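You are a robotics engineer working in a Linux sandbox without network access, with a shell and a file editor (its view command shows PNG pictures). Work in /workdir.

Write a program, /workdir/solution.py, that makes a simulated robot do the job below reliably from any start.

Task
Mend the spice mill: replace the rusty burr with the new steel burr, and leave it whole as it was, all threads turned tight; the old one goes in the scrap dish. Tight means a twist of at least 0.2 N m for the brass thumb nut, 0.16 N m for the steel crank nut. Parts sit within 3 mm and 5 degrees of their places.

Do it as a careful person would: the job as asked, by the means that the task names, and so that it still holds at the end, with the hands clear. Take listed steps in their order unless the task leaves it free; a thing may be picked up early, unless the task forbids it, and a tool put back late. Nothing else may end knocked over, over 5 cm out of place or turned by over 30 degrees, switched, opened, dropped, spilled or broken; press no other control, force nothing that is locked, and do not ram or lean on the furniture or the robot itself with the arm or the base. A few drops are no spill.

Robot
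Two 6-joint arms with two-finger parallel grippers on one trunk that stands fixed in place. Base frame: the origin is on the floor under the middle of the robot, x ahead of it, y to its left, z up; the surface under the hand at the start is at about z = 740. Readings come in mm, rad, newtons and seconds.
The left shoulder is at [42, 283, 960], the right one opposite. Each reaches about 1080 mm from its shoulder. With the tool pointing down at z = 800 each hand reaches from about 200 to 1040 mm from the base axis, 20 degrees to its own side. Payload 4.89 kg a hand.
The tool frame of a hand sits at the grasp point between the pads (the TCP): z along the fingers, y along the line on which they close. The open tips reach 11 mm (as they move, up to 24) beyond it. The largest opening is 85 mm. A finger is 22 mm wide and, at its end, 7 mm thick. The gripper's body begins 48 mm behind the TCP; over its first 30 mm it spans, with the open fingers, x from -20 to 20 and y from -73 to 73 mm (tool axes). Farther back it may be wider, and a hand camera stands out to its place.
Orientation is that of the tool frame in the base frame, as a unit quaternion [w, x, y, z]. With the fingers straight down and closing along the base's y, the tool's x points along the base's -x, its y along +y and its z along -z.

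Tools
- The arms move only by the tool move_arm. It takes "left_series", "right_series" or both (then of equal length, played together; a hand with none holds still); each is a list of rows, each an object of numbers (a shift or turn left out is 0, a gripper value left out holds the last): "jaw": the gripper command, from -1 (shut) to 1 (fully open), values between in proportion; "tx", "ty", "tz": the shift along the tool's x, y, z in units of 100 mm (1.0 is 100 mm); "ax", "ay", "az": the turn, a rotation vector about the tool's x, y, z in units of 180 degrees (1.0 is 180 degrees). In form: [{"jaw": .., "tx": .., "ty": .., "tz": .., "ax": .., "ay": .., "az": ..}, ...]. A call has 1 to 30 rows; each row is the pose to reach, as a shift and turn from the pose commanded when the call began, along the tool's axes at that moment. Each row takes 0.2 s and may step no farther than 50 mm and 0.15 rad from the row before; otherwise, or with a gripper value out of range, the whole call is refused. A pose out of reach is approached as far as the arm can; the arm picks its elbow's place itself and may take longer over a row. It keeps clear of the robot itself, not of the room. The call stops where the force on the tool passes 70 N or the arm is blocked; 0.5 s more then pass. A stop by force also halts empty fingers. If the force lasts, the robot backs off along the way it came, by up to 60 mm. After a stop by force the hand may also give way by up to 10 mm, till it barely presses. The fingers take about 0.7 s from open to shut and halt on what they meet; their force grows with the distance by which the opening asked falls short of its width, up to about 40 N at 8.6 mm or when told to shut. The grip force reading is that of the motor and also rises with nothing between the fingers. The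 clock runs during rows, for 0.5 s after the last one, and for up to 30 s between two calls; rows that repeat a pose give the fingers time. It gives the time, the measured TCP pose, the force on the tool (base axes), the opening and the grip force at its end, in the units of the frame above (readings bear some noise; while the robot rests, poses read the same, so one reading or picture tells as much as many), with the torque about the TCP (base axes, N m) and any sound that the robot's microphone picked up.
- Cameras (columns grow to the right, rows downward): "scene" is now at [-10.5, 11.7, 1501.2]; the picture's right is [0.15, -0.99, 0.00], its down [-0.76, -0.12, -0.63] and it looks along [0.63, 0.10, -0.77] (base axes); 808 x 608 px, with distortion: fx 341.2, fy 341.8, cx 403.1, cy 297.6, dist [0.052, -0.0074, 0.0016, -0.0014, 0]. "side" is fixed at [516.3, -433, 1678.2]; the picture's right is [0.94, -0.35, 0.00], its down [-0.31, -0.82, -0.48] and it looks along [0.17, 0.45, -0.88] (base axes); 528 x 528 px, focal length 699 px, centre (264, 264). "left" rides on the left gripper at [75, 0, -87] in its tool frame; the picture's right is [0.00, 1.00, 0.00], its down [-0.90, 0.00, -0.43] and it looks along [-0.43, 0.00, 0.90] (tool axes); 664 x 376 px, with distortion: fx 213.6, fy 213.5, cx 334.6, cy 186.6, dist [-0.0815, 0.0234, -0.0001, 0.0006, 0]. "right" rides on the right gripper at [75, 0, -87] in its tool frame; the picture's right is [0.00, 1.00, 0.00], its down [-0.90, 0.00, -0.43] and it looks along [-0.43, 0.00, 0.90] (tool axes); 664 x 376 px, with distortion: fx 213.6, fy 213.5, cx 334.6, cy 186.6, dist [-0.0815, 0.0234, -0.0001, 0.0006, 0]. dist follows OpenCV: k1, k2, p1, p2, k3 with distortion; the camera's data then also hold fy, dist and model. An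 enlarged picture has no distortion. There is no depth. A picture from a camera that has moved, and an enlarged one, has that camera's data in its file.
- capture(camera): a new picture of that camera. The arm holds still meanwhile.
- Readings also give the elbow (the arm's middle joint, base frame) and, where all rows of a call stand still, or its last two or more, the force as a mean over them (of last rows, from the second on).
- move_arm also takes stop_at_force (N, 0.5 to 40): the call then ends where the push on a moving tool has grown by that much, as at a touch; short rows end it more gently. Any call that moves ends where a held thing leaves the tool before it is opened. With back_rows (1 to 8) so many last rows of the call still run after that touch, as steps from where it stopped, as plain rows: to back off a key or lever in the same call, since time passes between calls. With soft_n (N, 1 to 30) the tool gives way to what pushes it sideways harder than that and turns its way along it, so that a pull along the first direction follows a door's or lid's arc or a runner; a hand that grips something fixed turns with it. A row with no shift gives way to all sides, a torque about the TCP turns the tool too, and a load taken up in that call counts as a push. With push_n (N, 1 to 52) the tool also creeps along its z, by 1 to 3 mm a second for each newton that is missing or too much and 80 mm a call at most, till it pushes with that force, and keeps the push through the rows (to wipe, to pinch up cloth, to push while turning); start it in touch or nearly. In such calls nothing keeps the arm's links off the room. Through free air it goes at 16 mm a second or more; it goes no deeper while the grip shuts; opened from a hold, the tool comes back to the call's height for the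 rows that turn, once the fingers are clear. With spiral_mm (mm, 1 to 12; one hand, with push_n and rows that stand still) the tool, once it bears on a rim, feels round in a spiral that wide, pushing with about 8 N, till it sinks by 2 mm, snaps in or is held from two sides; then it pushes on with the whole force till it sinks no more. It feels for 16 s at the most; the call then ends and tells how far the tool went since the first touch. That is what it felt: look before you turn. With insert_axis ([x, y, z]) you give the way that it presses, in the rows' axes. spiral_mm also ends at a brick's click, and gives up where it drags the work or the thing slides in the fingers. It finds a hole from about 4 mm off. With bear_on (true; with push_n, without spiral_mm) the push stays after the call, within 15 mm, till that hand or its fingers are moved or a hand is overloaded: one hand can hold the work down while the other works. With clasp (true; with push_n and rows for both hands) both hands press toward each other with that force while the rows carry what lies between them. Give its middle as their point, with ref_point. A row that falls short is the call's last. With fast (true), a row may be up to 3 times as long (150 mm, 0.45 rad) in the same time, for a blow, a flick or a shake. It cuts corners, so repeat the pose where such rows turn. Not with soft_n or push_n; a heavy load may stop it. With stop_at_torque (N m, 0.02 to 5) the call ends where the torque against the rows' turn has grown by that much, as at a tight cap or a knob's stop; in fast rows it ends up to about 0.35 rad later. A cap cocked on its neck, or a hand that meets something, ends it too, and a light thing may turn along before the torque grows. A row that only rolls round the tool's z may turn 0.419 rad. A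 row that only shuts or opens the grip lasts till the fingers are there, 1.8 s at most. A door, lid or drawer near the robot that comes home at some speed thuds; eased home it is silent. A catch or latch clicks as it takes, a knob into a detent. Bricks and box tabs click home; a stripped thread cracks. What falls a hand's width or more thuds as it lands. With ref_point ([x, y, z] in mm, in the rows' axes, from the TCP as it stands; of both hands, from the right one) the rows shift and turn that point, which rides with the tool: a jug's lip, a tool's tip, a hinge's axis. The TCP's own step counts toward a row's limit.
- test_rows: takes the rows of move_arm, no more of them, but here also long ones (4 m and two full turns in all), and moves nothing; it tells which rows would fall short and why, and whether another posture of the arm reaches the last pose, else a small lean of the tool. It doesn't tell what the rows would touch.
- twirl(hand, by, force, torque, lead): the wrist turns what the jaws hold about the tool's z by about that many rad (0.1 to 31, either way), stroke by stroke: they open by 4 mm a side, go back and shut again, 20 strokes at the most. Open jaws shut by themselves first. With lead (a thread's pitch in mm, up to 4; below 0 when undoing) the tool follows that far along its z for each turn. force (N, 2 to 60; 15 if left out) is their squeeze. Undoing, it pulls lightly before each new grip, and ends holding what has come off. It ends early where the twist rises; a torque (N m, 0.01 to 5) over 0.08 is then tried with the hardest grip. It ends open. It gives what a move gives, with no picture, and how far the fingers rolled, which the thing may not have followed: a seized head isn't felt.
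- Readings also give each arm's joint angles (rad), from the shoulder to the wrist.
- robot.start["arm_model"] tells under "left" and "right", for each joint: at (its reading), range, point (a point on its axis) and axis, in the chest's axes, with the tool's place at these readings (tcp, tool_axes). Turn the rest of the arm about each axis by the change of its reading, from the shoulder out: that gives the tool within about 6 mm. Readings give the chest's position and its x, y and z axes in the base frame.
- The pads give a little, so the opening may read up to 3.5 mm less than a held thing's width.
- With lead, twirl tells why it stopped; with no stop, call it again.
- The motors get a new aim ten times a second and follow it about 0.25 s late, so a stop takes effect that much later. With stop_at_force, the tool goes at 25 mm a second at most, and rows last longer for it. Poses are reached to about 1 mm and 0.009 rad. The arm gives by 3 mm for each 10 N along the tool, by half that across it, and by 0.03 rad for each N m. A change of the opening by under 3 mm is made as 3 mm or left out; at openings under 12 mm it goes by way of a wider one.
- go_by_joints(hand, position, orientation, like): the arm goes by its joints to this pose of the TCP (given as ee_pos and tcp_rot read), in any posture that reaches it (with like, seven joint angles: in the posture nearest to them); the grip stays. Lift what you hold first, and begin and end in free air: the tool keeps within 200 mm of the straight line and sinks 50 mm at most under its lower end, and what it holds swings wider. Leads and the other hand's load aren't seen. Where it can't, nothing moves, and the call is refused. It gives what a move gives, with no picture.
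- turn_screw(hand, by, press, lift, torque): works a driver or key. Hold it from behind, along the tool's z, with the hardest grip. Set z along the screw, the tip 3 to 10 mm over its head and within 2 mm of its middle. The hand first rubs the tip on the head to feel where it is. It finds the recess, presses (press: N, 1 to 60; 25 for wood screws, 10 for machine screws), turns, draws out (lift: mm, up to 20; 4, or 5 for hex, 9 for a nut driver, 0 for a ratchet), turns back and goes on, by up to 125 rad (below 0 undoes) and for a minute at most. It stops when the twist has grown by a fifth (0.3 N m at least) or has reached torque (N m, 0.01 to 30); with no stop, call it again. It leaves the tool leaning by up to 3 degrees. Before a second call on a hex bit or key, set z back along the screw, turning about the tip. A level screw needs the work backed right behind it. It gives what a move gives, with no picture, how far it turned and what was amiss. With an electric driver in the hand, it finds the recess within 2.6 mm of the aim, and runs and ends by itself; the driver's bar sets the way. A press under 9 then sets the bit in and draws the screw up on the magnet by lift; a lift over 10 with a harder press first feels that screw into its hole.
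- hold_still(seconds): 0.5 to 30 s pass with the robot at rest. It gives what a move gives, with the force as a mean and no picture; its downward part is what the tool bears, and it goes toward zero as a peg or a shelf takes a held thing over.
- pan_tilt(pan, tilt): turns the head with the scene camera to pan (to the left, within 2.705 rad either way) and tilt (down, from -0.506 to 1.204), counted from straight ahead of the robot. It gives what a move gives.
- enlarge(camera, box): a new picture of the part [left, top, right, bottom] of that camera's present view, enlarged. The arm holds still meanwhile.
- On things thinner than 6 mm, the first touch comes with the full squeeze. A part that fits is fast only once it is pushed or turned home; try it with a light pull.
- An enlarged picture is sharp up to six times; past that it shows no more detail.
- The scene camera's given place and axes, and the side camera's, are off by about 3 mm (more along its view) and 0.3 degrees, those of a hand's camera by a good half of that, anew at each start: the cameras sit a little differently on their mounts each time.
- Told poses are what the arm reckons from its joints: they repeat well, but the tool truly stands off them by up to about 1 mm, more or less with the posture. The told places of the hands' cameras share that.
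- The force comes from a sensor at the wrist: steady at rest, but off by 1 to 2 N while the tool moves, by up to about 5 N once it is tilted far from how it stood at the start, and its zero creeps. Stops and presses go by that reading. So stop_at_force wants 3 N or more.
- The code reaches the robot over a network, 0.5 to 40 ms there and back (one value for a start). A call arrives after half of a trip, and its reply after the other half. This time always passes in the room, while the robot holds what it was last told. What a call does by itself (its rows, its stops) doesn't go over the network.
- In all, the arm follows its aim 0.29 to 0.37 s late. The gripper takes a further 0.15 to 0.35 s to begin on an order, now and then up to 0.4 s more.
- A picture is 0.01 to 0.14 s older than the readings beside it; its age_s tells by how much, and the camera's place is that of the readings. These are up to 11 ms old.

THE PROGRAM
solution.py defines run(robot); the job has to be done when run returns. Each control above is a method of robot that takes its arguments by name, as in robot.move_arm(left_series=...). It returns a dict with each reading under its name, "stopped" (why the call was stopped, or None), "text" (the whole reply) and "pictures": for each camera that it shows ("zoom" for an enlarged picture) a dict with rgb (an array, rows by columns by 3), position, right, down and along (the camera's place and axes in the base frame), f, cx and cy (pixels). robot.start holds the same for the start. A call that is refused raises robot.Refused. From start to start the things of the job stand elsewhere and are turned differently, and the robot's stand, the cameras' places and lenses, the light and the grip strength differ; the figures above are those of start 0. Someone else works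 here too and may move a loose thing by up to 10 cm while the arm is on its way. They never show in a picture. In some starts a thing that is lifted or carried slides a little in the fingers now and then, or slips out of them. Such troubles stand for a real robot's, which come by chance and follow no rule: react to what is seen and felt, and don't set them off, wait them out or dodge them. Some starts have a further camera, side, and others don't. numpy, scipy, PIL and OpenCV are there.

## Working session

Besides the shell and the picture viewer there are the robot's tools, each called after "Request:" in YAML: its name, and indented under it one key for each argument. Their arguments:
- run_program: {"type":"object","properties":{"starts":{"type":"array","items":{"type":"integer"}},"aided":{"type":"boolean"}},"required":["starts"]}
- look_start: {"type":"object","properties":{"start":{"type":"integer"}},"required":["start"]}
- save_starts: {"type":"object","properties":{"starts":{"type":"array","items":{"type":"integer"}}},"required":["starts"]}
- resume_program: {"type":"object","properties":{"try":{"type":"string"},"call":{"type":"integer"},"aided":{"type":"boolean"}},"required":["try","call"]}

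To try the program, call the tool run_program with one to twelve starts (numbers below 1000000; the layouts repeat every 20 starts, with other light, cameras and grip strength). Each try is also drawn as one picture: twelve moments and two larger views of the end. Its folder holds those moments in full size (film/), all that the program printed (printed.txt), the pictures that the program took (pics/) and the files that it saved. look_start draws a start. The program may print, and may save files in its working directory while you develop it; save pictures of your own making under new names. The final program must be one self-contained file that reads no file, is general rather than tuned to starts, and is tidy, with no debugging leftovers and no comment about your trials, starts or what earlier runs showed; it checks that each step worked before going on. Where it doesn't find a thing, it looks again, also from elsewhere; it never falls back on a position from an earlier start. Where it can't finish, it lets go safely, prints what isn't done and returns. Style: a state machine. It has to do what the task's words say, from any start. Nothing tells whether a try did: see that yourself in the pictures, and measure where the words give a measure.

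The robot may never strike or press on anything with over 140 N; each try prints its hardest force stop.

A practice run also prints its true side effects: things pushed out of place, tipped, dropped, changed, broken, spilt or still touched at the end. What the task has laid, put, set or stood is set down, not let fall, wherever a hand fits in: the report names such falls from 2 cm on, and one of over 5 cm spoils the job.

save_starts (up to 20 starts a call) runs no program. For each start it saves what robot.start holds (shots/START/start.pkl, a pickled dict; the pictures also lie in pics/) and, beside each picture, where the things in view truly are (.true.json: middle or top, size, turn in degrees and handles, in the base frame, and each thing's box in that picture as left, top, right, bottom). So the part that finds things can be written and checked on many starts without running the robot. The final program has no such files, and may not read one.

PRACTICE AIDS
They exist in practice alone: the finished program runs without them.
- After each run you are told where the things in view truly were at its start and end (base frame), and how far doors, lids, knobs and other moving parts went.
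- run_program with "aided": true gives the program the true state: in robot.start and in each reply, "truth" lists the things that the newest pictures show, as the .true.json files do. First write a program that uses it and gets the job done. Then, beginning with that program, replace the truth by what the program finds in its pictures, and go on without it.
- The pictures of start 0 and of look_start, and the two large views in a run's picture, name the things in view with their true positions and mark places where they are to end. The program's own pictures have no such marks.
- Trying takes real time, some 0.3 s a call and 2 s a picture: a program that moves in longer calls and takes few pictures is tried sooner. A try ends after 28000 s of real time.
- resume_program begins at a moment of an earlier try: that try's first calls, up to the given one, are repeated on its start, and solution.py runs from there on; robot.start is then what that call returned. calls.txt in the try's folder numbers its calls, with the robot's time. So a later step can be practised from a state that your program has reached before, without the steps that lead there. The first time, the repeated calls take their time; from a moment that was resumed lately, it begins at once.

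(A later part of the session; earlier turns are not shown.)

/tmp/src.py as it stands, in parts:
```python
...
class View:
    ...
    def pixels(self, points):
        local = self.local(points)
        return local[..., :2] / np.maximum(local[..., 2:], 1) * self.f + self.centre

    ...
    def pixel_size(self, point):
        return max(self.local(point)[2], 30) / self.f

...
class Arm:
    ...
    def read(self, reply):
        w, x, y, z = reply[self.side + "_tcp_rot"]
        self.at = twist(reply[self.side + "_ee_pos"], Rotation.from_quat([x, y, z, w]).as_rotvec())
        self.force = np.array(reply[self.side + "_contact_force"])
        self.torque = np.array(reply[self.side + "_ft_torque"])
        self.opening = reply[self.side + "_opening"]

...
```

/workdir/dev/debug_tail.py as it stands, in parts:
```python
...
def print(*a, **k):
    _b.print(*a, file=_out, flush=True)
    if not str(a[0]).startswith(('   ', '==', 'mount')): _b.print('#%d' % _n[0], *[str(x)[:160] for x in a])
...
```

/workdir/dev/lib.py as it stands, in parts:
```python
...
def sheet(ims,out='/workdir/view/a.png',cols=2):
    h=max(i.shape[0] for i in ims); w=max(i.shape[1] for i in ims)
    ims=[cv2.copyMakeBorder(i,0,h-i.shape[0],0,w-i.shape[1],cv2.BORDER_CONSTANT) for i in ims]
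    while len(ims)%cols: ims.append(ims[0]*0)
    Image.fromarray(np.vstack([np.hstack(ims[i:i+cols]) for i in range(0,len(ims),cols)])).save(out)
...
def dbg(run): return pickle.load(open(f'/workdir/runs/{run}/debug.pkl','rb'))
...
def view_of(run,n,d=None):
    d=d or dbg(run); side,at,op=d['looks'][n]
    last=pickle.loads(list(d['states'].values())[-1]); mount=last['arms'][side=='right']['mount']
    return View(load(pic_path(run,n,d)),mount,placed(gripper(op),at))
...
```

```bash
cd /workdir; cat dev/lib.py; cat dev/segf.sh
```

```text
import glob, json, pickle, time, sys, os
from PIL import Image
_src=''.join(open(f).read() for f in sorted(glob.glob('/workdir/dev/parts/*.py')))
exec(compile(_src,'src','exec'))
open('/tmp/src.py','w').write(_src)
np.set_printoptions(suppress=True,linewidth=200,precision=2)
def load(path):
    d=json.load(open(path.replace('.png','.json'))); d['rgb']=np.array(Image.open(path).convert('RGB')); return d
def tool_of(pic):
    C=np.eye(4); C[:3,:3]=np.array([pic['right'],pic['down'],pic['along']]).T; C[:3,3]=pic['position']
    M=np.eye(4); M[:3,:3]=np.array([[0,1,0],unit(np.array([-.9023,0,-.4310])),unit(np.array([-.4310,0,.9023]))]).T; M[:3,3]=75,0,-87
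    return C@inverse(M)
def overlay(view,items,scale=1.0,others=(),crop=None):
    im=cv2.resize(view.rgb,None,fx=scale,fy=scale,interpolation=cv2.INTER_CUBIC)
    cols=[(0,255,0),(255,0,255),(0,255,255),(255,0,0),(0,0,255),(255,255,0)]
    for k,sol in enumerate(items):
        P,n,w=outline(sol,view,max(1,4*view.pixel_size(sol[0][1][:3,3])/scale)); P=P[~hidden([*others,*[s for s in view.screens if not any(s[0] is t[0] for t in sol)]],P,view.eye)]
        for u in view.pixels(P):
            if abs(u).max()<3000: cv2.circle(im,tuple(int(round(a*16)) for a in ((u+.5)*scale-.5)),11,cols[k%6],-1,cv2.LINE_AA,4)
    if crop is not None:
        c=(view.pixels(np.array(crop[0],float))*scale).astype(int); h=crop[1]
        im=cv2.copyMakeBorder(im,2*h,2*h,2*h,2*h,cv2.BORDER_CONSTANT); c=np.clip(c,-h,np.array(im.shape[1::-1])-3*h)
        im=im[c[1]+h:c[1]+3*h,c[0]+h:c[0]+3*h]
    return im
def sheet(ims,out='/workdir/view/a.png',cols=2):
    h=max(i.shape[0] for i in ims); w=max(i.shape[1] for i in ims)
    ims=[cv2.copyMakeBorder(i,0,h-i.shape[0],0,w-i.shape[1],cv2.BORDER_CONSTANT) for i in ims]
    while len(ims)%cols: ims.append(ims[0]*0)
    Image.fromarray(np.vstack([np.hstack(ims[i:i+cols]) for i in range(0,len(ims),cols)])).save(out)
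def show(T): return '(%.1f %.1f %.1f yaw %.1f tilt %.1f)'%(*T[:3,3],math.degrees(yaw_of(T)),math.degrees(tilt_of(T)))
def truth(n):
    out={}
    for f in glob.glob(f'/workdir/shots/{n}/pics/*.true.json'):
        for t in json.load(open(f))['things']: out.setdefault(t['name'],t)
    return out
R=math.radians
def dbg(run): return pickle.load(open(f'/workdir/runs/{run}/debug.pkl','rb'))
def pic_path(run,n,d=None):
    d=d or dbg(run); fs=[f for f in sorted(glob.glob(f'/workdir/runs/{run}/pics/*.png'),key=lambda f:int(os.path.basename(f).split('_')[0])) if not os.path.basename(f).startswith('000') and 'scene' not in f]
    return fs[sorted(d['looks']).index(n)]
def view_of(run,n,d=None):
    d=d or dbg(run); side,at,op=d['looks'][n]
    last=pickle.loads(list(d['states'].values())[-1]); mount=last['arms'][side=='right']['mount']
    return View(load(pic_path(run,n,d)),mount,placed(gripper(op),at))
class FakeRobot:
    def __init__(s,start): s.start=start
    class Refused(Exception): pass
def job_at(run,key=None):
    d=dbg(run); job=Job(FakeRobot(d['start'])); w=job.world
    st=pickle.loads(d['states'][key] if key else list(d['states'].values())[-1])
    for p,v in zip(w.parts,st['parts']): vars(p).update(v)
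    vars(w).update(st['world']); w.table=TableMap(View(d['start']['pictures']['scene']),w.mill[:3,3],w.solids()) if 'clutter' not in d['table'] else TableMap.__new__(TableMap)
    if 'clutter' in d['table']: vars(w.table).update(d['table']); w.table.clutter=shape(*[Block(*zip(l,h)) for l,h in w.table.clutter])
    for a,v in zip(job.arms,st['arms']): vars(a).update(v)
    job.part=w.parts[st['part']]; job.goal=Goal[st['goal']]; job.arm=job.arms[st['arm']]
    if st.get('grasp'): job.grasp=Grasp(st['grasp'][0], Hold(**st['grasp'][1]), st['grasp'][2]); job.errand=Goal[st['errand']]
    return job
#!/bin/bash
awk -v a=$2 -v b=$3 '{ if (match($0,/#[0-9]+/)) n=substr($0,RSTART+1,RLENGTH-1)+0; if (n>=a && n<=b) print }' /workdir/runs/$1/debug.txt | grep -v "NEXT_STEP" | sed 's/the force on the tool changed.*/F/; s/(left hand)//; s/(right hand)//; s/stop_at_for/saf/; s/  */ /g' | cut -c1-${4:-170}
```

```bash
cd /workdir && dev/segf.sh 027_start2 85 125 230 | head -50; ls runs/027_start2/pics | head -60 | tr '\n' ' '
```

```text
== SET_DOWN crank #87 256s cpu 122
 DROP after 81 mm (387.9 -156.1 973.7 y-122.6 t0.3) op 0.0
crank: forced drop
== RECOVER crank #89 260s cpu 122
 #90 262s l rows 1 (387.9 -156.1 973.7 y-122.6 t0.3) w -1.29 F [1. 0.9 0.6] Tz 0.00 op 40.0 
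== LOCATE crank #91 263s cpu 122
 search_part 10s ['(241.1 -75.7 749.8 y-102.5 t73.9) 0.37/0.24', '(222.8 -54.0 742.2 y178.7 t68.8) 0.31/0.29', '(531.5 -247.0 758.8 y41.8 t61.0) 0.29/0.27'] pics [93, 95, 97]
 fit CRANK (223.2 -55.1 743.1 y177.4 t66.5) sup 0.18/0.15 d [ 0.44 -1.03 0.9 ] dyaw -1.3 pics [100, 102, 104]
 search_part 7s ['(239.5 -33.8 752.4 y-92.5 t84.4) 0.37/0.22', '(239.5 -33.8 752.4 y-92.5 t84.4) 0.37/0.22', '(204.2 -27.7 773.1 y30.1 t90.8) 0.31/0.25'] pics [100, 102, 104]
 examined (222.8 -54.0 742.2 y178.7 t68.8) -> (239.5 -33.8 752.4 y-92.5 t84.4) 0.37/0.22
 fit CRANK (531.2 -248.1 759.5 y9.7 t67.1) sup 0.26/0.21 d [-0.34 -1.12 0.69] dyaw -32.1 pics [107, 109, 111]
 search_part 6s ['(542.7 -254.9 759.5 y-10.1 t96.0) 0.28/0.26', '(543.9 -254.8 756.6 y-6.0 t97.7) 0.27/0.24', '(543.9 -255.7 759.1 y-4.9 t105.8) 0.29/0.15'] pics [107, 109, 111]
 examined (531.5 -247.0 758.8 y41.8 t61.0) -> (543.9 -255.7 759.1 y-4.9 t105.8) 0.29/0.15
 search_part 11s ['(235.6 -281.9 771.7 y-132.5 t121.0) 0.35/0.27', '(235.7 -281.6 772.2 y-132.0 t121.0) 0.35/0.26', '(530.9 -246.6 760.9 y-19.6 t66.2) 0.32/0.28'] pics [113, 115, 117]
 fit CRANK (235.6 -281.9 771.7 y-132.5 t121.0) sup 0.00/0.00 d [0. 0. 0.] dyaw 0.0 pics []
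 search_part 0s [] pics []
 examined (235.6 -281.9 771.7 y-132.5 t121.0) -> (235.6 -281.9 771.7 y-132.5 t121.0) 0.00/0.00
 fit CRANK (532.8 -247.9 759.6 y-21.5 t69.6) sup 0.25/0.24 d [ 1.89 -1.31 -1.31] dyaw -1.8 pics [120, 122, 124]
 search_part 2s [] pics [120, 122, 124]
 examined (530.9 -246.6 760.9 y-19.6 t66.2) -> (532.8 -247.9 759.6 y-21.5 t69.6) 0.25/0.24
 search_part 9s ['(609.0 -250.5 742.0 y-177.4 t109.2) 0.31/0.31', '(609.0 -250.5 742.0 y-177.4 t109.1) 0.31/0.31', '(526.9 -243.5 762.2 y-99.8 t104.6) 0.33/0.27'] pics [126, 128, 130]
 fit CRANK (610.3 -251.1 738.6 y-177.4 t109.3) sup 0.15/0.13 d [ 1.31 -0.68 -3.43] dyaw -0.0 pics [133, 135, 137]
 search_part 3s ['(611.1 -256.0 757.8 y-166.3 t97.8) 0.26/0.18', '(609.8 -245.2 755.9 y-167.0 t82.7) 0.21/0.12'] pics [133, 135, 137]
 examined (609.0 -250.5 742.0 y-177.4 t109.2) -> (609.8 -245.2 755.9 y-167.0 t82.7) 0.21/0.12
 fit CRANK (529.9 -247.2 761.1 y-99.4 t105.3) sup 0.23/0.13 d [ 3.06 -3.69 -1.11] dyaw 0.5 pics [139, 141, 143]
 search_part 4s ['(544.2 -254.1 756.3 y-4.5 t76.5) 0.31/0.28', '(541.5 -249.6 755.7 y-10.1 t59.0) 0.29/0.28', '(541.5 -249.5 756.5 y-10.3 t59.6) 0.29/0.28'] pics [139, 141, 143]
 examined (526.9 -243.5 762.2 y-99.8 t104.6) -> (544.2 -254.1 756.3 y-4.5 t76.5) 0.31/0.28
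 fit MILL (382.1 6.8 740.0 y32.2 t0.0) sup 0.79/0.77 d [-0.43 0.95 -0. ] dyaw 0.1 pics [148, 150, 152, 154]
 search_part 10s ['(252.9 -630.4 738.5 y-113.5 t120.9) 0.38/0.29', '(252.9 -630.3 738.5 y-113.4 t121.0) 0.36/0.29', '(225.8 -422.7 757.1 y169.8 t75.5) 0.26/0.24'] pics [156, 158, 160]
 fit CRANK (252.6 -632.8 735.6 y-109.7 t115.5) sup 0.16/0.10 d [-0.28 -2.48 -2.86] dyaw 3.8 pics [163, 165, 167]
 search_part 2s [] pics [163, 165, 167]
 examined (252.9 -630.4 738.5 y-113.5 t120.9) -> (252.6 -632.8 735.6 y-109.7 t115.5) 0.16/0.10
 search_part 12s ['(217.8 35.9 718.4 y-164.5 t69.4) 0.35/0.24', '(216.7 34.3 714.2 y-164.6 t69.3) 0.35/0.24', '(225.9 295.7 754.3 y160.5 t120.6) 0.28/0.27'] pics [169, 171, 173]
 fit CRANK (225.9 295.7 754.3 y160.5 t120.6) sup 0.00/0.00 d [0. 0. 0.] dyaw 0.0 pics []
 search_part 0s [] pics []
 examined (225.9 295.7 754.3 y160.5 t120.6) -> (225.9 295.7 754.3 y160.5 t120.6) 0.00/0.00
 fit CRANK (221.3 142.1 742.0 y174.0 t90.7) sup 0.14/0.10 d [-1.13 0.36 -3.64] dyaw 1.0 pics [176, 179, 181]
 search_part 1s [] pics [176, 179, 181]
 examined (222.5 141.7 745.6 y173.0 t88.7) -> (221.3 142.1 742.0 y174.0 t90.7) 0.14/0.10
 search_part 8s ['(637.9 -615.7 731.9 y-96.1 t86.1) 0.37/0.35', '(637.9 -615.7 732.0 y-96.0 t86.2) 0.37/0.34', '(627.3 -615.0 733.5 y-93.0 t91.6) 0.34/0.32'] pics [183, 185, 187]
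 fit CRANK (637.5 -616.1 729.3 y-97.6 t85.9) sup 0.16/0.13 d [-0.35 -0.43 -2.67] dyaw -1.5 pics [190, 192, 194]
 search_part 2s [] pics [190, 192, 194]
 examined (637.9 -615.7 731.9 y-96.1 t86.1) -> (637.5 -616.1 729.3 y-97.6 t85.9) 0.16/0.13
 fit CRANK (625.0 -616.2 729.6 y-92.9 t94.8) sup 0.17/0.14 d [-2.26 -1.16 -3.93] dyaw 0.1 pics [196, 198, 200]
 search_part 2s [] pics [196, 198, 200]
 examined (627.3 -615.0 733.5 y-93.0 t91.6) -> (625.0 -616.2 729.6 y-92.9 t94.8) 0.17/0.14
 search_part 7s ['(691.2 72.5 775.1 y59.2 t85.4) 0.24/0.22', '(680.8 76.9 771.9 y51.0 t99.1) 0.24/0.19', '(689.3 71.1 774.5 y56.8 t81.7) 0.24/0.18'] pics [202, 204, 206]
 search_part 8s ['(550.9 611.4 759.1 y-101.9 t62.9) 0.32/0.23', '(550.2 568.4 740.8 y-45.1 t51.8) 0.28/0.25', '(550.4 568.5 740.6 y-45.1 t51.7) 0.28/0.25'] pics [211, 213, 215]
 fit CRANK (550.4 568.9 741.0 y-41.9 t44.8) sup 0.34/0.30 d [0.18 0.51 0.16] dyaw 3.2 pics [218, 220, 222]
 search_part 5s ['(559.2 555.8 761.9 y-153.5 t89.3) 0.28/0.21', '(566.7 561.0 752.4 y-161.5 t93.0) 0.25/0.21', '(563.4 571.8 751.4 y18.8 t89.2) 0.23/0.21'] pics [218, 220, 222]
000_left.json 000_left.png 000_right.json 000_right.png 000_scene.json 000_scene.png 000_side.json 000_side.png 007_zoom.json 007_zoom.png 009_zoom.json 009_zoom.png 011_zoom.json 011_zoom.png 014_zoom.json 014_zoom.png 016_zoom.json 016_zoom.png 019_zoom.json 019_zoom.png 021_zoom.json 021_zoom.png 025_zoom.json 025_zoom.png 027_zoom.json 027_zoom.png 030_zoom.json 030_zoom.png 034_zoom.json 034_zoom.png 069_zoom.json 069_zoom.png 071_zoom.json 071_zoom.png 073_zoom.json 073_zoom.png 077_zoom.json 077_zoom.png 079_zoom.json 079_zoom.png 081_zoom.json 081_zoom.png 084_zoom.json 084_zoom.png 092_zoom.json 092_zoom.png 097_zoom.json 097_zoom.png 099_zoom.json 099_zoom.png 113_zoom.json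 113_zoom.png 116_zoom.json 116_zoom.png 118_zoom.json 118_zoom.png 122_zoom.json 122_zoom.png 124_zoom.json 124_zoom.png 
```

```bash
cd /workdir && dev/segf.sh 027_start4 63 90 230 | head -22; echo; dev/segf.sh 027_start18 1 999 230 | grep -n -B8 -A6 "70 N\|passed\|blocked" | head -60; grep -c . runs/027_start18/calls.txt; grep -i -n "force" runs/027_start18/printed.txt | head
```

```text
== SET_DOWN crank #63 200s cpu 94
 DROP after 83 mm (520.3 -64.3 974.5 y-122.8 t0.2) op 0.0
crank: forced drop
== RECOVER crank #65 203s cpu 94
 #66 205s l rows 1 (520.3 -64.4 974.5 y-122.8 t0.2) w -1.53 F [-0.1 -0.4 0.2] Tz 0.00 op 39.9 
== LOCATE crank #67 206s cpu 94
 search_part 11s ['(370.0 -171.9 762.7 y-107.1 t63.3) 0.32/0.30', '(370.0 -171.9 762.7 y-107.1 t63.3) 0.31/0.30', '(368.6 -182.1 766.8 y-104.3 t117.8) 0.29/0.28'] pics [69, 71, 73]
 fit CRANK (369.6 -170.7 763.7 y-110.8 t64.2) sup 0.11/0.08 d [-0.4 1.2 1. ] dyaw -3.7 pics [76, 78, 80]
 search_part 2s [] pics [76, 78, 80]
 examined (370.0 -171.9 762.7 y-107.1 t63.3) -> (369.6 -170.7 763.7 y-110.8 t64.2) 0.11/0.08
 fit CRANK (372.7 -215.3 738.6 y-139.1 t113.4) sup 0.13/0.12 d [2.73 0.44 1.65] dyaw 1.0 pics [82, 84, 86]
 search_part 1s [] pics [82, 84, 86]
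 examined (370.0 -215.7 737.0 y-140.2 t117.9) -> (372.7 -215.3 738.6 y-139.1 t113.4) 0.13/0.12
 search_part 9s ['(364.6 -166.9 759.7 y-100.7 t63.3) 0.32/0.30', '(364.5 -167.0 759.6 y-100.8 t63.3) 0.32/0.30', '(363.2 -178.0 762.2 y-98.1 t118.7) 0.29/0.28'] pics [88, 90, 92]
 fit CRANK (362.4 -167.5 757.9 y-96.5 t64.0) sup 0.13/0.11 d [-2.13 -0.65 -1.81] dyaw 4.2 pics [95, 97, 99]
 search_part 2s [] pics [95, 97, 99]
 examined (364.6 -166.9 759.7 y-100.7 t63.3) -> (362.4 -167.5 757.9 y-96.5 t64.0) 0.13/0.11
 fit CRANK (364.0 -151.3 767.2 y-112.8 t70.5) sup 0.13/0.08 d [-0.85 1.97 1.74] dyaw 4.3 pics [101, 103, 105]
 search_part 2s [] pics [101, 103, 105]
 examined (364.8 -153.3 765.5 y-117.1 t68.2) -> (364.0 -151.3 767.2 y-112.8 t70.5) 0.13/0.08
 fit MILL (512.0 100.0 740.0 y33.1 t0.0) sup 0.79/0.77 d [-0.25 -1.8 0. ] dyaw -0.3 pics [110, 112, 114, 116]
 search_part 15s ['(402.3 -532.7 732.8 y-111.9 t117.8) 0.39/0.30', '(402.3 -532.6 732.9 y-111.8 t117.9) 0.37/0.30', '(374.5 -398.3 745.2 y-152.2 t96.3) 0.31/0.27'] pics [118, 120, 122]

297- #355 946s l rows 8 {'saf': 6} (632.2 165.2 765.0 y-108.4 t0.4) w -1.68 F [-0.2 0. 0.5] Tz -0.01 op 41.2 
298-== PICK crank #355 946s cpu 290
299- #356 948s l rows 1 (632.3 165.3 765.1 y-108.4 t0.4) w -1.68 F [0.9 0. 0.8] Tz -0.01 op 24.4 
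300- #357 948s l rows 1 {'saf': 8} (632.2 165.6 769.8 y-108.4 t0.5) w -1.68 F [ 0. -0.1 -0.3] Tz -0.03 op 24.4 
301-== SET_DOWN crank #358 950s cpu 290
302- held crank d [ 0.13 -0.18 13.85] turn [ 0.05 7.65 -0.97] sup 0.61 pic 361 SLID
303-== SET_DOWN crank #361 955s cpu 291
304- held crank d [ 0. -0.62 -0.15] turn [-0. 0.19 0.38] sup 0.60 pic 363 
305: #364 961s l rows 12 {'saf': 4.0} (394.6 363.6 765.2 y-101.6 t7.4) w -2.10 F [-1.1 -0.1 3.3] Tz 0.00 op 24.4 row 12 : the force on the tool passed its limit at 70
306- #365 962s l rows 1 (394.6 363.7 765.3 y-101.6 t7.3) w -2.10 F [-0.3 -0.2 0.8] Tz -0.02 op 38.1 
307-== LOCATE crank #366 964s cpu 291
308- fit CRANK (377.5 276.0 754.9 y79.5 t164.2) sup 0.77/0.71 d [0.99 0.99 1.56] dyaw -0.2 pics [368, 370, 372]
309- search_part 8s ['(377.5 276.0 754.9 y79.5 t164.2) 0.77/0.71', '(377.5 276.0 754.9 y79.5 t164.2) 0.77/0.71', '(378.3 279.7 745.1 y79.7 t20.8) 0.62/0.60'] pics [368, 370, 372]
310- examined (376.5 275.0 753.3 y79.7 t164.5) -> (377.5 276.0 754.9 y79.5 t164.2) 0.77/0.71
311- HUNT crank 5s (377.5 276.0 754.9 y79.5 t164.2) middle [384. 316. 759.] mill [483. 88.] TRUE [(386, 317, 748, 'y80 t164')]
495
1:#49 steel crank nut: forced drop
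2:#74 crank: forced drop
3:#226 hopper: forced drop
4:#266 brass thumb nut: forced drop
5:#401 crank: forced drop
```

```bash
cd /workdir && dev/segf.sh 027_start9 596 700 200 | grep -v "search_part\|fit CRANK (.*pics \[.*,.*\]" | cut -c1-190
```

```text
 #596 1446s l rows 1 {'saf': 8} (648.3 -49.5 770.8 y-105.6 t45.3) w -0.99 F [ 0. 2.1 -2.2] Tz -0.03 op 24.8 
== SET_DOWN crank #597 1448s cpu 511
 DROP after 65 mm (649.0 -49.6 893.0 y-105.6 t45.4) op 0.0
crank: forced drop
== RECOVER crank #599 1451s cpu 512
 #600 1453s l rows 1 (649.0 -49.6 893.0 y-105.6 t45.4) w -0.99 F [ 0.2 2. -1.7] Tz -0.01 op 34.8 
== LOCATE crank #601 1454s cpu 512
 fit MILL (435.4 8.0 740.0 y18.7 t0.0) sup 0.79/0.75 d [-0.77 0.91 -0. ] dyaw -0.5 pics [603, 605, 607]
 examined (448.0 -16.2 891.8 y81.0 t98.8) -> (433.2 -29.9 892.9 y128.0 t118.2) 0.36/0.35
 examined (603.2 65.5 739.6 y-147.4 t0.9) -> (603.2 65.2 740.0 y-147.2 t0.0) 0.78/0.77
 HUNT crank 62s (603.2 65.2 740.0 y-147.2 t0.0) middle [571. 45. 758.] mill [435. 8.] TRUE [(570, 44, 758, 'y-148 t0')]
== APPROACH crank #627 1516s cpu 563
 grasp left MILL (603.2 65.2 765.0 y-130.0 t0.0) w 31 rest tilt 0 place lean 0
 fit CRANK (603.9 65.2 740.0 y-147.1 t0.0) sup 0.76/0.72 d [ 0.67 -0.01 0. ] dyaw 0.1 pics [629]
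 #631 1537s l rows 7 {'saf': 6} (603.4 64.9 765.1 y-129.9 t0.1) w -1.90 F [-0.3 0.7 0.7] Tz 0.02 op 46.4 
== PICK crank #631 1537s cpu 563
 #632 1539s l rows 1 (603.4 64.9 765.1 y-129.9 t0.1) w -1.90 F [0. 0.5 1. ] Tz 0.01 op 32.0 
 #633 1540s l rows 1 {'saf': 8} (603.5 65.0 769.6 y-129.9 t0.0) w -1.90 F [-0.2 0.7 -0.7] Tz 0.00 op 32.0 
== FIT_IN crank #634 1541s cpu 563
 held crank d [ 2.95 -1. -6.16] turn [-0.49 47.44 1.28] sup 0.45 pic 637 SLID
 fit MILL (435.7 8.2 740.0 y18.7 t0.0) sup 0.77/0.77 d [ 0.23 0.17 -0. ] dyaw -0.0 pics [637]
== FIT_IN crank #637 1549s cpu 565
crank: it can't be brought to its seat in this grasp
== RECOVER crank #637 1549s cpu 565
== SET_DOWN crank #638 1551s cpu 565
 held crank d [1.39 0.99 0.36] turn [0.01 3.73 1.14] sup 0.68 pic 641 
 #642 1562s l rows 12 {'saf': 4.0} (392.7 305.3 764.1 y-81.9 t48.1) w -2.26 F [-1.4 1.6 2.6] Tz 0.19 op 30.8 row 10 : F
 #643 1564s l rows 1 (392.7 304.3 764.3 y-81.9 t47.6) w -2.25 F [-1.8 2.3 0.5] Tz 0.12 op 43.2 
 fit CRANK (395.7 289.8 740.0 y-102.4 t0.0) sup 0.58/0.44 d [ 1.99 -4.46 -0. ] dyaw -0.5 pics [645]
== APPROACH crank #645 1565s cpu 565
 grasp left MILL (395.7 289.8 765.0 y77.6 t0.0) w 31 rest tilt 0 place lean 0
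 fit CRANK (395.7 289.2 740.0 y-103.5 t0.0) sup 0.47/0.38 d [-0.06 -0.65 0. ] dyaw -1.1 pics [648]
 #650 1572s l rows 7 {'saf': 6} (395.9 288.6 765.2 y76.4 t0.4) w 1.33 F [0. 0.5 0.6] Tz 0.00 op 46.0 
== PICK crank #650 1572s cpu 566
 #651 1574s l rows 1 (395.8 288.6 765.2 y76.4 t0.3) w 1.33 F [0. 0.6 0.8] Tz 0.01 op 31.6 
 #652 1575s l rows 1 {'saf': 8} (395.8 288.8 770.1 y76.4 t0.4) w 1.33 F [-0.5 0.5 -0.3] Tz 0.00 op 31.6 
== FIT_IN crank #653 1576s cpu 566
 held crank d [ 0.64 -0.25 2.08] turn [ 0. -0.37 -1.16] sup 0.49 pic 656 
 fit MILL (435.5 8.0 740.0 y18.8 t0.0) sup 0.68/0.62 d [-0.18 -0.19 -0. ] dyaw 0.0 pics [656]
 #658 1590s l rows 8 {'saf': 4.0} (435.4 7.7 943.7 y-162.5 t0.2) w -2.25 F [0.1 1.2 1.1] Tz 0.01 op 31.6 row 7 : F
 held crank d [0. 0. 0.] turn [ 0. -0. 0.] sup 0.35 pic 659 
 #660 1597s l rows 3 {'push_n': 6, 'spiral_mm': 4} (431.2 9.9 944.6 y-162.8 t0.6) w -2.25 F [-0.1 0.1 0.5] Tz -0.01 op 31.6 row 3 : it sank and bears again, or is held from two 
 #661 1598s l rows 3 {'saf': 4.0} (431.3 9.9 944.6 y-162.8 t0.6) w -2.25 F [-0.3 0.5 1.6] Tz -0.02 op 31.6 row 2 : F
 held crank d [ 1. -0.32 -0.98] turn [-0.02 -1.37 -0.65] sup 0.40 pic 662 
 #663 1601s l rows 12 {'push_n': 4} (431.7 10.0 944.5 y-162.5 t0.9) w -2.25 F [-0.5 1. 3.3] Tz 0.01 op 31.6 
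 #664 1602s l rows 3 {'saf': 4.0} (431.5 10.0 944.5 y-162.5 t1.1) w -2.25 F [-0.9 0.6 1.3] Tz 0.01 op 31.6 row 2 : F
 held crank d [ 0.1 0.07 -0.73] turn [-0.03 -0.42 -0.2 ] sup 0.42 pic 665 
 #666 1611s l rows 3 {'push_n': 6, 'spiral_mm': 4} (436.1 8.8 943.7 y-162.6 t0.4) w -2.25 F [-1. 0.1 1.1] Tz -0.01 op 31.6 row 3 : it sank and bears again, or is held from two 
 #667 1612s l rows 3 {'saf': 4.0} (436.0 8.9 943.6 y-162.8 t0.4) w -2.25 F [-0.7 0.6 0.6] Tz -0.01 op 31.6 row 2 : F
 held crank d [0. 0. 0.] turn [ 0. 0. -0.] sup 0.38 pic 668 
 #669 1616s l rows 12 {'push_n': 4} (436.1 8.3 943.5 y-162.8 t0.5) w -2.25 F [-3.7 -0.1 3.4] Tz 0.02 op 31.6 
 #670 1617s l rows 3 {'saf': 4.0} (436.0 8.3 943.5 y-162.7 t0.7) w -2.25 F [-1.1 0.9 1.1] Tz -0.01 op 31.6 row 2 : F
 held crank d [0. 0. 0.] turn [ 0. 0. -0.] sup 0.37 pic 671 
 #672 1623s l rows 3 {'push_n': 6, 'spiral_mm': 4} (433.2 9.0 944.2 y-162.7 t1.3) w -2.25 F [0.5 0.8 0.9] Tz 0.00 op 31.6 row 3 : it sank and bears again, or is held from two 
 #673 1624s l rows 4 {'saf': 4.0} (433.7 8.9 943.8 y-162.7 t1.3) w -2.25 F [0. 0.9 1.6] Tz 0.01 op 31.6 row 3 : F
 held crank d [-0.12 -0.08 0.26] turn [-0.01 -1.73 -0.45] sup 0.41 pic 674 
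 #675 1628s l rows 12 {'push_n': 4} (433.3 8.3 940.7 y-162.7 t1.3) w -2.25 F [ 0.1 -1.5 0.1] Tz 0.03 op 31.6 
 #676 1629s l rows 3 {'saf': 4.0} (433.3 8.5 936.8 y-162.9 t1.4) w -2.25 F [ 0. -0.2 -0.4] Tz 0.00 op 31.6 row 3 : F
 held crank d [0. 0. 0.] turn [ 0. 0. -0.] sup 0.37 pic 677 
 #681 1639s l rows 1 (436.8 9.5 938.3 y17.0 t6.6) w 0.84 F [-0.5 0.5 0. ] Tz 0.01 op 43.6 
== ALIGN crank #683 1642s cpu 572
 fit MILL (435.6 8.1 740.0 y18.8 t0.0) sup 0.71/0.67 d [ 0.08 0.13 -0. ] dyaw 0.0 pics [684]
 fit CRANK (435.5 8.1 910.2 y-160.5 t0.1) sup 0.38/0.33 d [-0.07 0.02 1.55] dyaw 0.9 pics [684]
 fit CRANK (435.5 8.1 910.7 y-167.2 t0.1) sup 0.33/0.27 d [-0.07 0.03 2.14] dyaw -2.4 pics [684]
 fit CRANK (435.5 8.1 910.4 y-157.5 t0.1) sup 0.35/0.30 d [-0.07 0.02 1.78] dyaw 0.5 pics [684]
 fit CRANK (435.5 8.1 911.5 y-171.6 t0.0) sup 0.72/0.63 d [-0.05 0.04 2.88] dyaw -3.3 pics [684]
 fit CRANK (435.5 8.1 910.7 y-155.2 t0.1) sup 0.34/0.29 d [-0.07 0.03 2.09] dyaw -0.6 pics [684]
 #686 1646s l rows 8 {'saf': 6} (435.4 8.1 933.6 y17.0 t0.3) w 0.89 F [-0.6 0.7 0.3] Tz 0.01 op 43.6 
 #687 1648s l rows 6 {'stop_at_tor': 0.1} (435.4 8.3 933.3 y27.4 t0.5) w 1.07 F [-0.8 0.9 0. ] Tz -0.02 op 32.0 
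 #688 1650s l rows 1 (435.4 8.4 933.4 y27.3 t0.2) w 1.07 F [-0.5 0.4 0.3] Tz 0.00 op 43.6 
 fit MILL (435.5 8.3 740.0 y18.8 t0.0) sup 0.80/0.80 d [-0.07 0.24 -0. ] dyaw 0.0 pics [690]
 fit CRANK (435.4 8.4 909.4 y-161.3 t0.1) sup 0.67/0.49 d [-0.09 0.02 0.8 ] dyaw 0.2 pics [690]
 fit CRANK (435.4 8.5 911.9 y-161.2 t0.0) sup 0.73/0.63 d [-0.06 0.12 3.27] dyaw 3.6 pics [690]
 fit CRANK (435.4 8.3 907.6 y-161.2 t0.0) sup 0.65/0.54 d [-0.04 0. -0.95] dyaw -3.2 pics [690]
 fit CRANK (435.4 8.4 910.5 y-168.9 t0.1) sup 0.32/0.25 d [-0.06 0.06 1.87] dyaw -0.6 pics [690]
 fit CRANK (435.4 8.5 911.5 y-161.0 t0.0) sup 0.67/0.59 d [-0.05 0.12 2.94] dyaw -6.4 pics [690]
== APPROACH steel crank nut #690 1651s cpu 572
 grasp left MILL (625.0 91.1 765.0 y-11.2 t0.0) w 27.5 rest tilt 0 place lean 0
 fit STEEL_NUT (625.0 91.1 740.0 y56.3 t0.0) sup 0.74/0.72 d [ 0.07 0.04 -0. ] dyaw 0.0 pics [693]
 #695 1659s l rows 8 {'saf': 6} (625.0 91.4 765.2 y-11.1 t0.0) w 0.13 F [-0.3 0.8 0.6] Tz 0.01 op 43.6 
== PICK steel crank nut #695 1659s cpu 573
 #696 1661s l rows 1 (625.0 91.4 765.3 y-11.1 t0.0) w 0.13 F [-0.4 0.8 0.5] Tz 0.02 op 27.6 
 #697 1662s l rows 1 {'saf': 8} (624.8 91.3 769.9 y-11.1 t0.0) w 0.13 F [-0.6 0.6 -0.4] Tz -0.01 op 27.6 
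== FIT_IN steel crank nut #698 1664s cpu 573
 DROP after 37 mm (624.6 91.6 906.1 y-11.1 t0.1) op 0.0
steel crank nut: forced drop
== RECOVER steel crank nut #700 1666s cpu 573
```

```bash
cd /workdir && for f in runs/0{18,19,20,21,22,23,24,25,27}_*/debug.txt; do grep -H -B4 "slipped out" $f | grep -v "Stopped" | grep "left the\|slipped\|^.*== " | sed 's#runs/##; s#/debug.txt##; s/  */ /g' | cut -c1-170; done 2>/dev/null | head -70
```

```text
019_start20-== FIT_IN brass thumb nut #238 561s cpu 93
019_start20- #239 563s l rows 13 (715.6 1.8 980.5 y-33.5 t0.3) w -0.19 F [ 0.3 -0.8 0.7] Tz -0.01 op 0.0 row 6 (left hand): the held thing left the tool; the commanded p
019_start20:brass thumb nut: it slipped out of the fingers
019_start22-== FIT_IN crank #287 718s cpu 156
019_start22- #288 719s l rows 14 (437.7 -247.1 926.3 y-11.3 t0.2) w 0.68 F [-0.7 0.2 0.3] Tz 0.03 op 0.0 row 4 (left hand): the held thing left the tool; the commanded p
019_start22:crank: it slipped out of the fingers
019_start23-== PICK brass thumb nut #194 456s cpu 92
019_start23- #197 461s l rows 3 (788.9 496.0 795.4 y11.6 t0.0) w -0.08 F [-0.9 0.2 0. ] Tz -0.02 op 0.0 row 3 (left hand): the held thing left the tool; the commanded p
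019_start23:brass thumb nut: it slipped out of the fingers
019_start24-== PICK crank #58 167s cpu 80
019_start24- #61 171s l rows 3 (513.0 100.5 974.2 y32.9 t0.1) w 0.94 F [ 0.5 -0.3 0.5] Tz -0.01 op 0.0 row 3 (left hand): the held thing left the tool; the commanded p
019_start24:crank: it slipped out of the fingers
020_start13- #65 187s l rows 15 (367.4 79.8 954.0 y98.5 t0.5) w 2.27 F [ 1.7 4.5 -0.5] Tz -0.05 op 0.0 row 14 (left hand): the held thing left the tool; the commanded 
020_start13:steel crank nut: it slipped out of the fingers
020_start4-== SET_DOWN brass thumb nut #145 377s cpu 175
020_start4- #146 379s l rows 6 (610.0 285.2 907.2 y123.8 t0.4) w 2.16 F [-0.6 -0.3 0.3] Tz 0.01 op 0.0 row 6 (left hand): the held thing left the tool; the commanded p
020_start4:brass thumb nut: it slipped out of the fingers
020_start4-== FIT_IN brass thumb nut #366 786s cpu 208
020_start4- #367 788s l rows 14 (526.0 -101.0 879.4 y-44.3 t0.1) w -0.12 F [-0.8 -0.8 -0.7] Tz 0.00 op 0.0 row 3 (left hand): the held thing left the tool; the commanded 
020_start4:brass thumb nut: it slipped out of the fingers
024_start0-== SET_DOWN crank #65 207s cpu 122
024_start0- #66 210s l rows 9 (483.2 -203.0 971.9 y-100.7 t0.6) w -0.96 F [ 0.4 0.4 -0.4] Tz 0.00 op 0.0 row 9 (left hand): the held thing left the tool; the commanded p
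024_start0:crank: it slipped out of the fingers
024_start0-== UNSCREW brass thumb nut #145 407s cpu 149
024_start0- #146 412s l rows 15 (564.2 2.1 876.2 y130.2 t0.5) w 2.76 F [ 0.6 -2.2 0.1] Tz 0.02 op 0.0 row 15 (left hand): the held thing left the tool; the commanded 
024_start0:brass thumb nut: it slipped out of the fingers
024_start13-== UNSCREW brass thumb nut #158 441s cpu 197
024_start13- #159 446s l rows 15 (352.4 159.1 874.7 y133.8 t0.4) w 2.72 F [-0.5 0.8 -0.1] Tz 0.00 op 0.0 row 15 (left hand): the held thing left the tool; the commanded 
024_start13:brass thumb nut: it slipped out of the fingers
027_start3-== SET_DOWN rusty burr #308 820s cpu 341
027_start3- #309 823s l rows 22 (479.7 -17.8 838.1 y64.5 t38.2) w 1.79 F [0.8 0.3 0.9] Tz -0.02 op 0.0 row 9 (left hand): the held thing left the tool; the commanded p
027_start3:rusty burr: it slipped out of the fingers
027_start3-== GIVE_UP rusty burr #347 931s cpu 409
027_start8-== SET_DOWN crank #104 297s cpu 133
027_start8- #108 304s l rows 12 {'stop_at_for': 4.0} (447.2 382.3 796.2 y117.6 t35.1) w 1.34 F [ 0.4 -0.7 0.6] Tz 0.00 op 0.0 row 6 (left hand): the held thing left the t
027_start8:crank: it slipped out of the fingers
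```

```bash
cd /workdir && cat > dev/t30.py <<'E'
import re,glob,collections,numpy as np
D=collections.defaultdict(list)
for f in sorted(glob.glob('/workdir/runs/01[89]_*/debug.txt')+glob.glob('/workdir/runs/02[047]_*/debug.txt')):
    st=None
    for l in open(f):
        m=re.match(r'== (\w+) (.*) #',l)
        if m: st=m.groups(); continue
        m=re.match(r'\s+fit (\w+) \(.* t([\d.]+)\) sup ([\d.]+)/([\d.]+) .*pics \[\d+\]$',l)
        if m and st and st[0] in('APPROACH','SET_DOWN') and m[1] not in('MILL','DISH'):
            D[st[0],m[1],float(m[2])>10].append((float(m[3]),float(m[4])))
        m=re.match(r'\s+held (.*) d .* sup ([\d.]+) pic',l)
        if m: D['held '+st[0],m[1],False].append((float(m[2]),)*2)
for k,v in sorted(D.items()):
    v=np.array(v); print(k,len(v),'sup',np.percentile(v[:,0],[0,5,15,50]).round(2),'weak',np.percentile(v[:,1],[0,5,15,50]).round(2))
E
python3 dev/t30.py
```

```text
('APPROACH', 'BRASS_NUT', False) 52 sup [0.1  0.57 0.6  0.74] weak [0.07 0.51 0.57 0.69]
('APPROACH', 'BRASS_NUT', True) 9 sup [0.73 0.73 0.74 0.8 ] weak [0.67 0.67 0.68 0.77]
('APPROACH', 'BURR', False) 30 sup [0.08 0.76 0.78 0.82] weak [0.05 0.72 0.75 0.79]
('APPROACH', 'BURR', True) 18 sup [0.   0.   0.   0.66] weak [0.   0.   0.   0.61]
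('APPROACH', 'CRANK', False) 24 sup [0.09 0.51 0.76 0.81] weak [0.04 0.43 0.71 0.78]
('APPROACH', 'CRANK', True) 14 sup [0.71 0.71 0.72 0.77] weak [0.44 0.52 0.63 0.68]
('APPROACH', 'HOPPER', False) 25 sup [0.14 0.66 0.69 0.71] weak [0.11 0.65 0.67 0.69]
('APPROACH', 'HOPPER', True) 1 sup [0.71 0.71 0.71 0.71] weak [0.66 0.66 0.66 0.66]
('APPROACH', 'STEEL_NUT', False) 21 sup [0.55 0.65 0.69 0.75] weak [0.54 0.64 0.64 0.72]
('APPROACH', 'STEEL_NUT', True) 9 sup [0.25 0.4  0.63 0.7 ] weak [0.22 0.36 0.58 0.64]
('SET_DOWN', 'BRASS_NUT', False) 58 sup [0.39 0.57 0.63 0.78] weak [0.32 0.54 0.6  0.73]
('SET_DOWN', 'BRASS_NUT', True) 1 sup [0.68 0.68 0.68 0.68] weak [0.63 0.63 0.63 0.63]
('SET_DOWN', 'BURR', False) 29 sup [0.7  0.73 0.76 0.79] weak [0.58 0.71 0.73 0.77]
('SET_DOWN', 'CRANK', False) 23 sup [0.44 0.57 0.77 0.81] weak [0.38 0.44 0.71 0.77]
('SET_DOWN', 'HOPPER', False) 25 sup [0.66 0.67 0.68 0.71] weak [0.64 0.65 0.66 0.7 ]
('SET_DOWN', 'STEEL_NUT', False) 23 sup [0.69 0.7  0.73 0.76] weak [0.67 0.69 0.72 0.74]
('held FIT_IN', 'brass thumb nut', False) 117 sup [0.55 0.59 0.6  0.8 ] weak [0.55 0.59 0.6  0.8 ]
('held FIT_IN', 'crank', False) 51 sup [0.35 0.38 0.47 0.77] weak [0.35 0.38 0.47 0.77]
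('held FIT_IN', 'hopper', False) 40 sup [0.63 0.66 0.68 0.71] weak [0.63 0.66 0.68 0.71]
('held FIT_IN', 'steel burr', False) 47 sup [0.57 0.7  0.72 0.77] weak [0.57 0.7  0.72 0.77]
('held FIT_IN', 'steel crank nut', False) 32 sup [0.65 0.72 0.74 0.78] weak [0.65 0.72 0.74 0.78]
('held SET_DOWN', 'brass thumb nut', False) 128 sup [0.52 0.58 0.71 0.78] weak [0.52 0.58 0.71 0.78]
('held SET_DOWN', 'crank', False) 46 sup [0.6  0.64 0.74 0.82] weak [0.6  0.64 0.74 0.82]
('held SET_DOWN', 'hopper', False) 46 sup [0.6  0.67 0.68 0.72] weak [0.6  0.67 0.68 0.72]
('held SET_DOWN', 'rusty burr', False) 48 sup [0.54 0.6  0.63 0.68] weak [0.54 0.6  0.63 0.68]
('held SET_DOWN', 'steel burr', False) 9 sup [0.66 0.69 0.73 0.79] weak [0.66 0.69 0.73 0.79]
('held SET_DOWN', 'steel crank nut', False) 48 sup [0.65 0.69 0.74 0.78] weak [0.65 0.69 0.74 0.78]
```

```bash
cd /workdir && dev/segf.sh 027_start7 51 75 230 | head -14;  dev/segf.sh 027_start7 336 362 230 | head -14
```

```text
== LOCATE steel crank nut #51 180s cpu 96
 fit MILL (475.6 116.8 740.0 y-16.6 t0.0) sup 0.71/0.71 d [-0.04 0.22 -0. ] dyaw -0.0 pics [53, 55, 57]
 fit STEEL_NUT (475.9 114.3 916.9 y0.7 t0.9) sup 0.30/0.28 d [-0.65 -0.49 -3.12] dyaw 0.7 pics [53, 55, 57]
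 fit STEEL_NUT (475.9 116.4 927.3 y19.3 t3.5) sup 0.32/0.30 d [-0.7 -1.35 1.31] dyaw 19.3 pics [53, 55, 57]
 fit STEEL_NUT (471.3 114.4 933.0 y-0.4 t1.4) sup 0.27/0.26 d [ 0.72 -3.33 0.97] dyaw -0.4 pics [53, 55, 57]
 fit STEEL_NUT (467.6 120.7 918.0 y-6.6 t3.1) sup 0.32/0.27 d [ 0.03 -3.06 -1.96] dyaw -6.6 pics [53, 55, 57]
 fit STEEL_NUT (482.7 124.2 933.9 y0.8 t2.0) sup 0.31/0.27 d [0.1 0.47 1.92] dyaw 0.8 pics [53, 55, 57]
 fit STEEL_NUT (475.8 116.8 927.3 y19.3 t0.0) sup 0.29/0.26 d [-0.08 0.38 -0.01] dyaw -0.0 pics [53, 55, 57]
 search_part 17s ['(482.3 96.2 899.2 y-167.2 t94.0) 0.31/0.30', '(467.4 92.5 902.0 y14.5 t83.9) 0.31/0.29'] pics [53, 55, 57]
 fit STEEL_NUT (480.3 96.2 905.1 y-165.7 t92.9) sup 0.24/0.22 d [-2.02 0.04 5.94] dyaw 1.5 pics [59, 61, 63]
 search_part 3s ['(473.0 99.9 904.2 y-89.2 t43.9) 0.38/0.31', '(491.8 100.8 897.1 y18.0 t63.1) 0.35/0.29', '(475.5 90.2 912.9 y91.3 t146.6) 0.30/0.27'] pics [59, 61, 63]
 examined (482.3 96.2 899.2 y-167.2 t94.0) -> (473.0 99.9 904.2 y-89.2 t43.9) 0.38/0.31
 search_part 14s ['(629.8 -46.3 758.5 y-166.5 t62.0) 0.33/0.20', '(640.4 -44.8 769.2 y13.4 t115.8) 0.26/0.19', '(517.6 205.3 764.5 y-121.9 t83.6) 0.25/0.10'] pics [65, 67, 69]
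 search_part 14s [] pics [71, 73, 75]
== LOCATE steel crank nut #336 827s cpu 323
 fit MILL (475.0 117.0 740.0 y-16.8 t0.0) sup 0.68/0.67 d [-0.16 -0.17 -0. ] dyaw 0.0 pics [338, 340, 342]
 fit STEEL_NUT (475.4 116.1 918.1 y0.2 t0.5) sup 0.19/0.18 d [-0.52 -1.92 -1.88] dyaw 0.2 pics [338, 340, 342]
 fit STEEL_NUT (475.6 117.1 921.3 y0.3 t0.9) sup 0.16/0.15 d [-0.4 -0.97 -4.71] dyaw 0.3 pics [338, 340, 342]
 fit STEEL_NUT (475.5 116.0 917.7 y0.2 t0.0) sup 0.17/0.14 d [ 0.07 -0.09 -0.45] dyaw 0.0 pics [338, 340, 342]
 search_part 19s [] pics [338, 340, 342]
 search_part 15s ['(703.8 -39.7 770.9 y92.4 t55.8) 0.28/0.22', '(717.2 -35.3 771.9 y-86.8 t130.6) 0.26/0.24'] pics [344, 346, 348]
 search_part 15s ['(419.2 176.5 755.6 y90.1 t61.0) 0.40/0.26', '(424.3 164.8 757.9 y-89.7 t116.9) 0.44/0.19', '(485.4 212.5 758.1 y126.2 t56.0) 0.37/0.26'] pics [350, 352, 354]
 fit STEEL_NUT (419.0 178.6 755.4 y90.2 t66.7) sup 0.32/0.10 d [-0.17 2.14 -0.2 ] dyaw 0.2 pics [357, 359, 361]
 search_part 4s ['(428.6 181.5 763.6 y89.9 t64.7) 0.33/0.27', '(432.2 168.9 767.2 y-90.0 t123.9) 0.29/0.22'] pics [357, 359, 361]
 examined (419.2 176.5 755.6 y90.1 t61.0) -> (428.6 181.5 763.6 y89.9 t64.7) 0.33/0.27
 fit STEEL_NUT (488.0 212.6 756.3 y127.7 t43.4) sup 0.19/0.16 d [ 2.64 0.1 -1.85] dyaw 1.5 pics [363, 365, 367]
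 search_part 3s ['(479.7 211.1 767.3 y75.9 t86.1) 0.28/0.19', '(478.8 197.5 764.8 y84.7 t86.9) 0.22/0.20'] pics [363, 365, 367]
 examined (485.4 212.5 758.1 y126.2 t56.0) -> (478.8 197.5 764.8 y84.7 t86.9) 0.22/0.20
```

```bash
cd /workdir && cat > dev/t31.py <<'E'
exec(open('/workdir/dev/lib.py').read())
run='027_start7'; d=dbg(run); ims=[]
c=np.array([492,105,864.])
for n in (53,55,57,338,340,342):
    v=view_of(run,n,d); p=v.pixels(c).astype(int); im=cv2.copyMakeBorder(v.rgb,100,100,100,100,0)[p[1]+20:p[1]+180,p[0]+20:p[0]+180]
    ims.append(cv2.resize(im,None,fx=2.5,fy=2.5,interpolation=cv2.INTER_CUBIC)); print(v.pixel_size(c),v.rgb.shape)
sheet(ims,cols=3)
E
python3 dev/t31.py
```

```text
0.8600137157368937 (377, 664, 3)
0.9082546690412507 (377, 664, 3)
0.8733454696595463 (377, 664, 3)
0.8740642530470577 (377, 664, 3)
0.9105800139821898 (377, 664, 3)
0.8595903635316579 (377, 664, 3)
```

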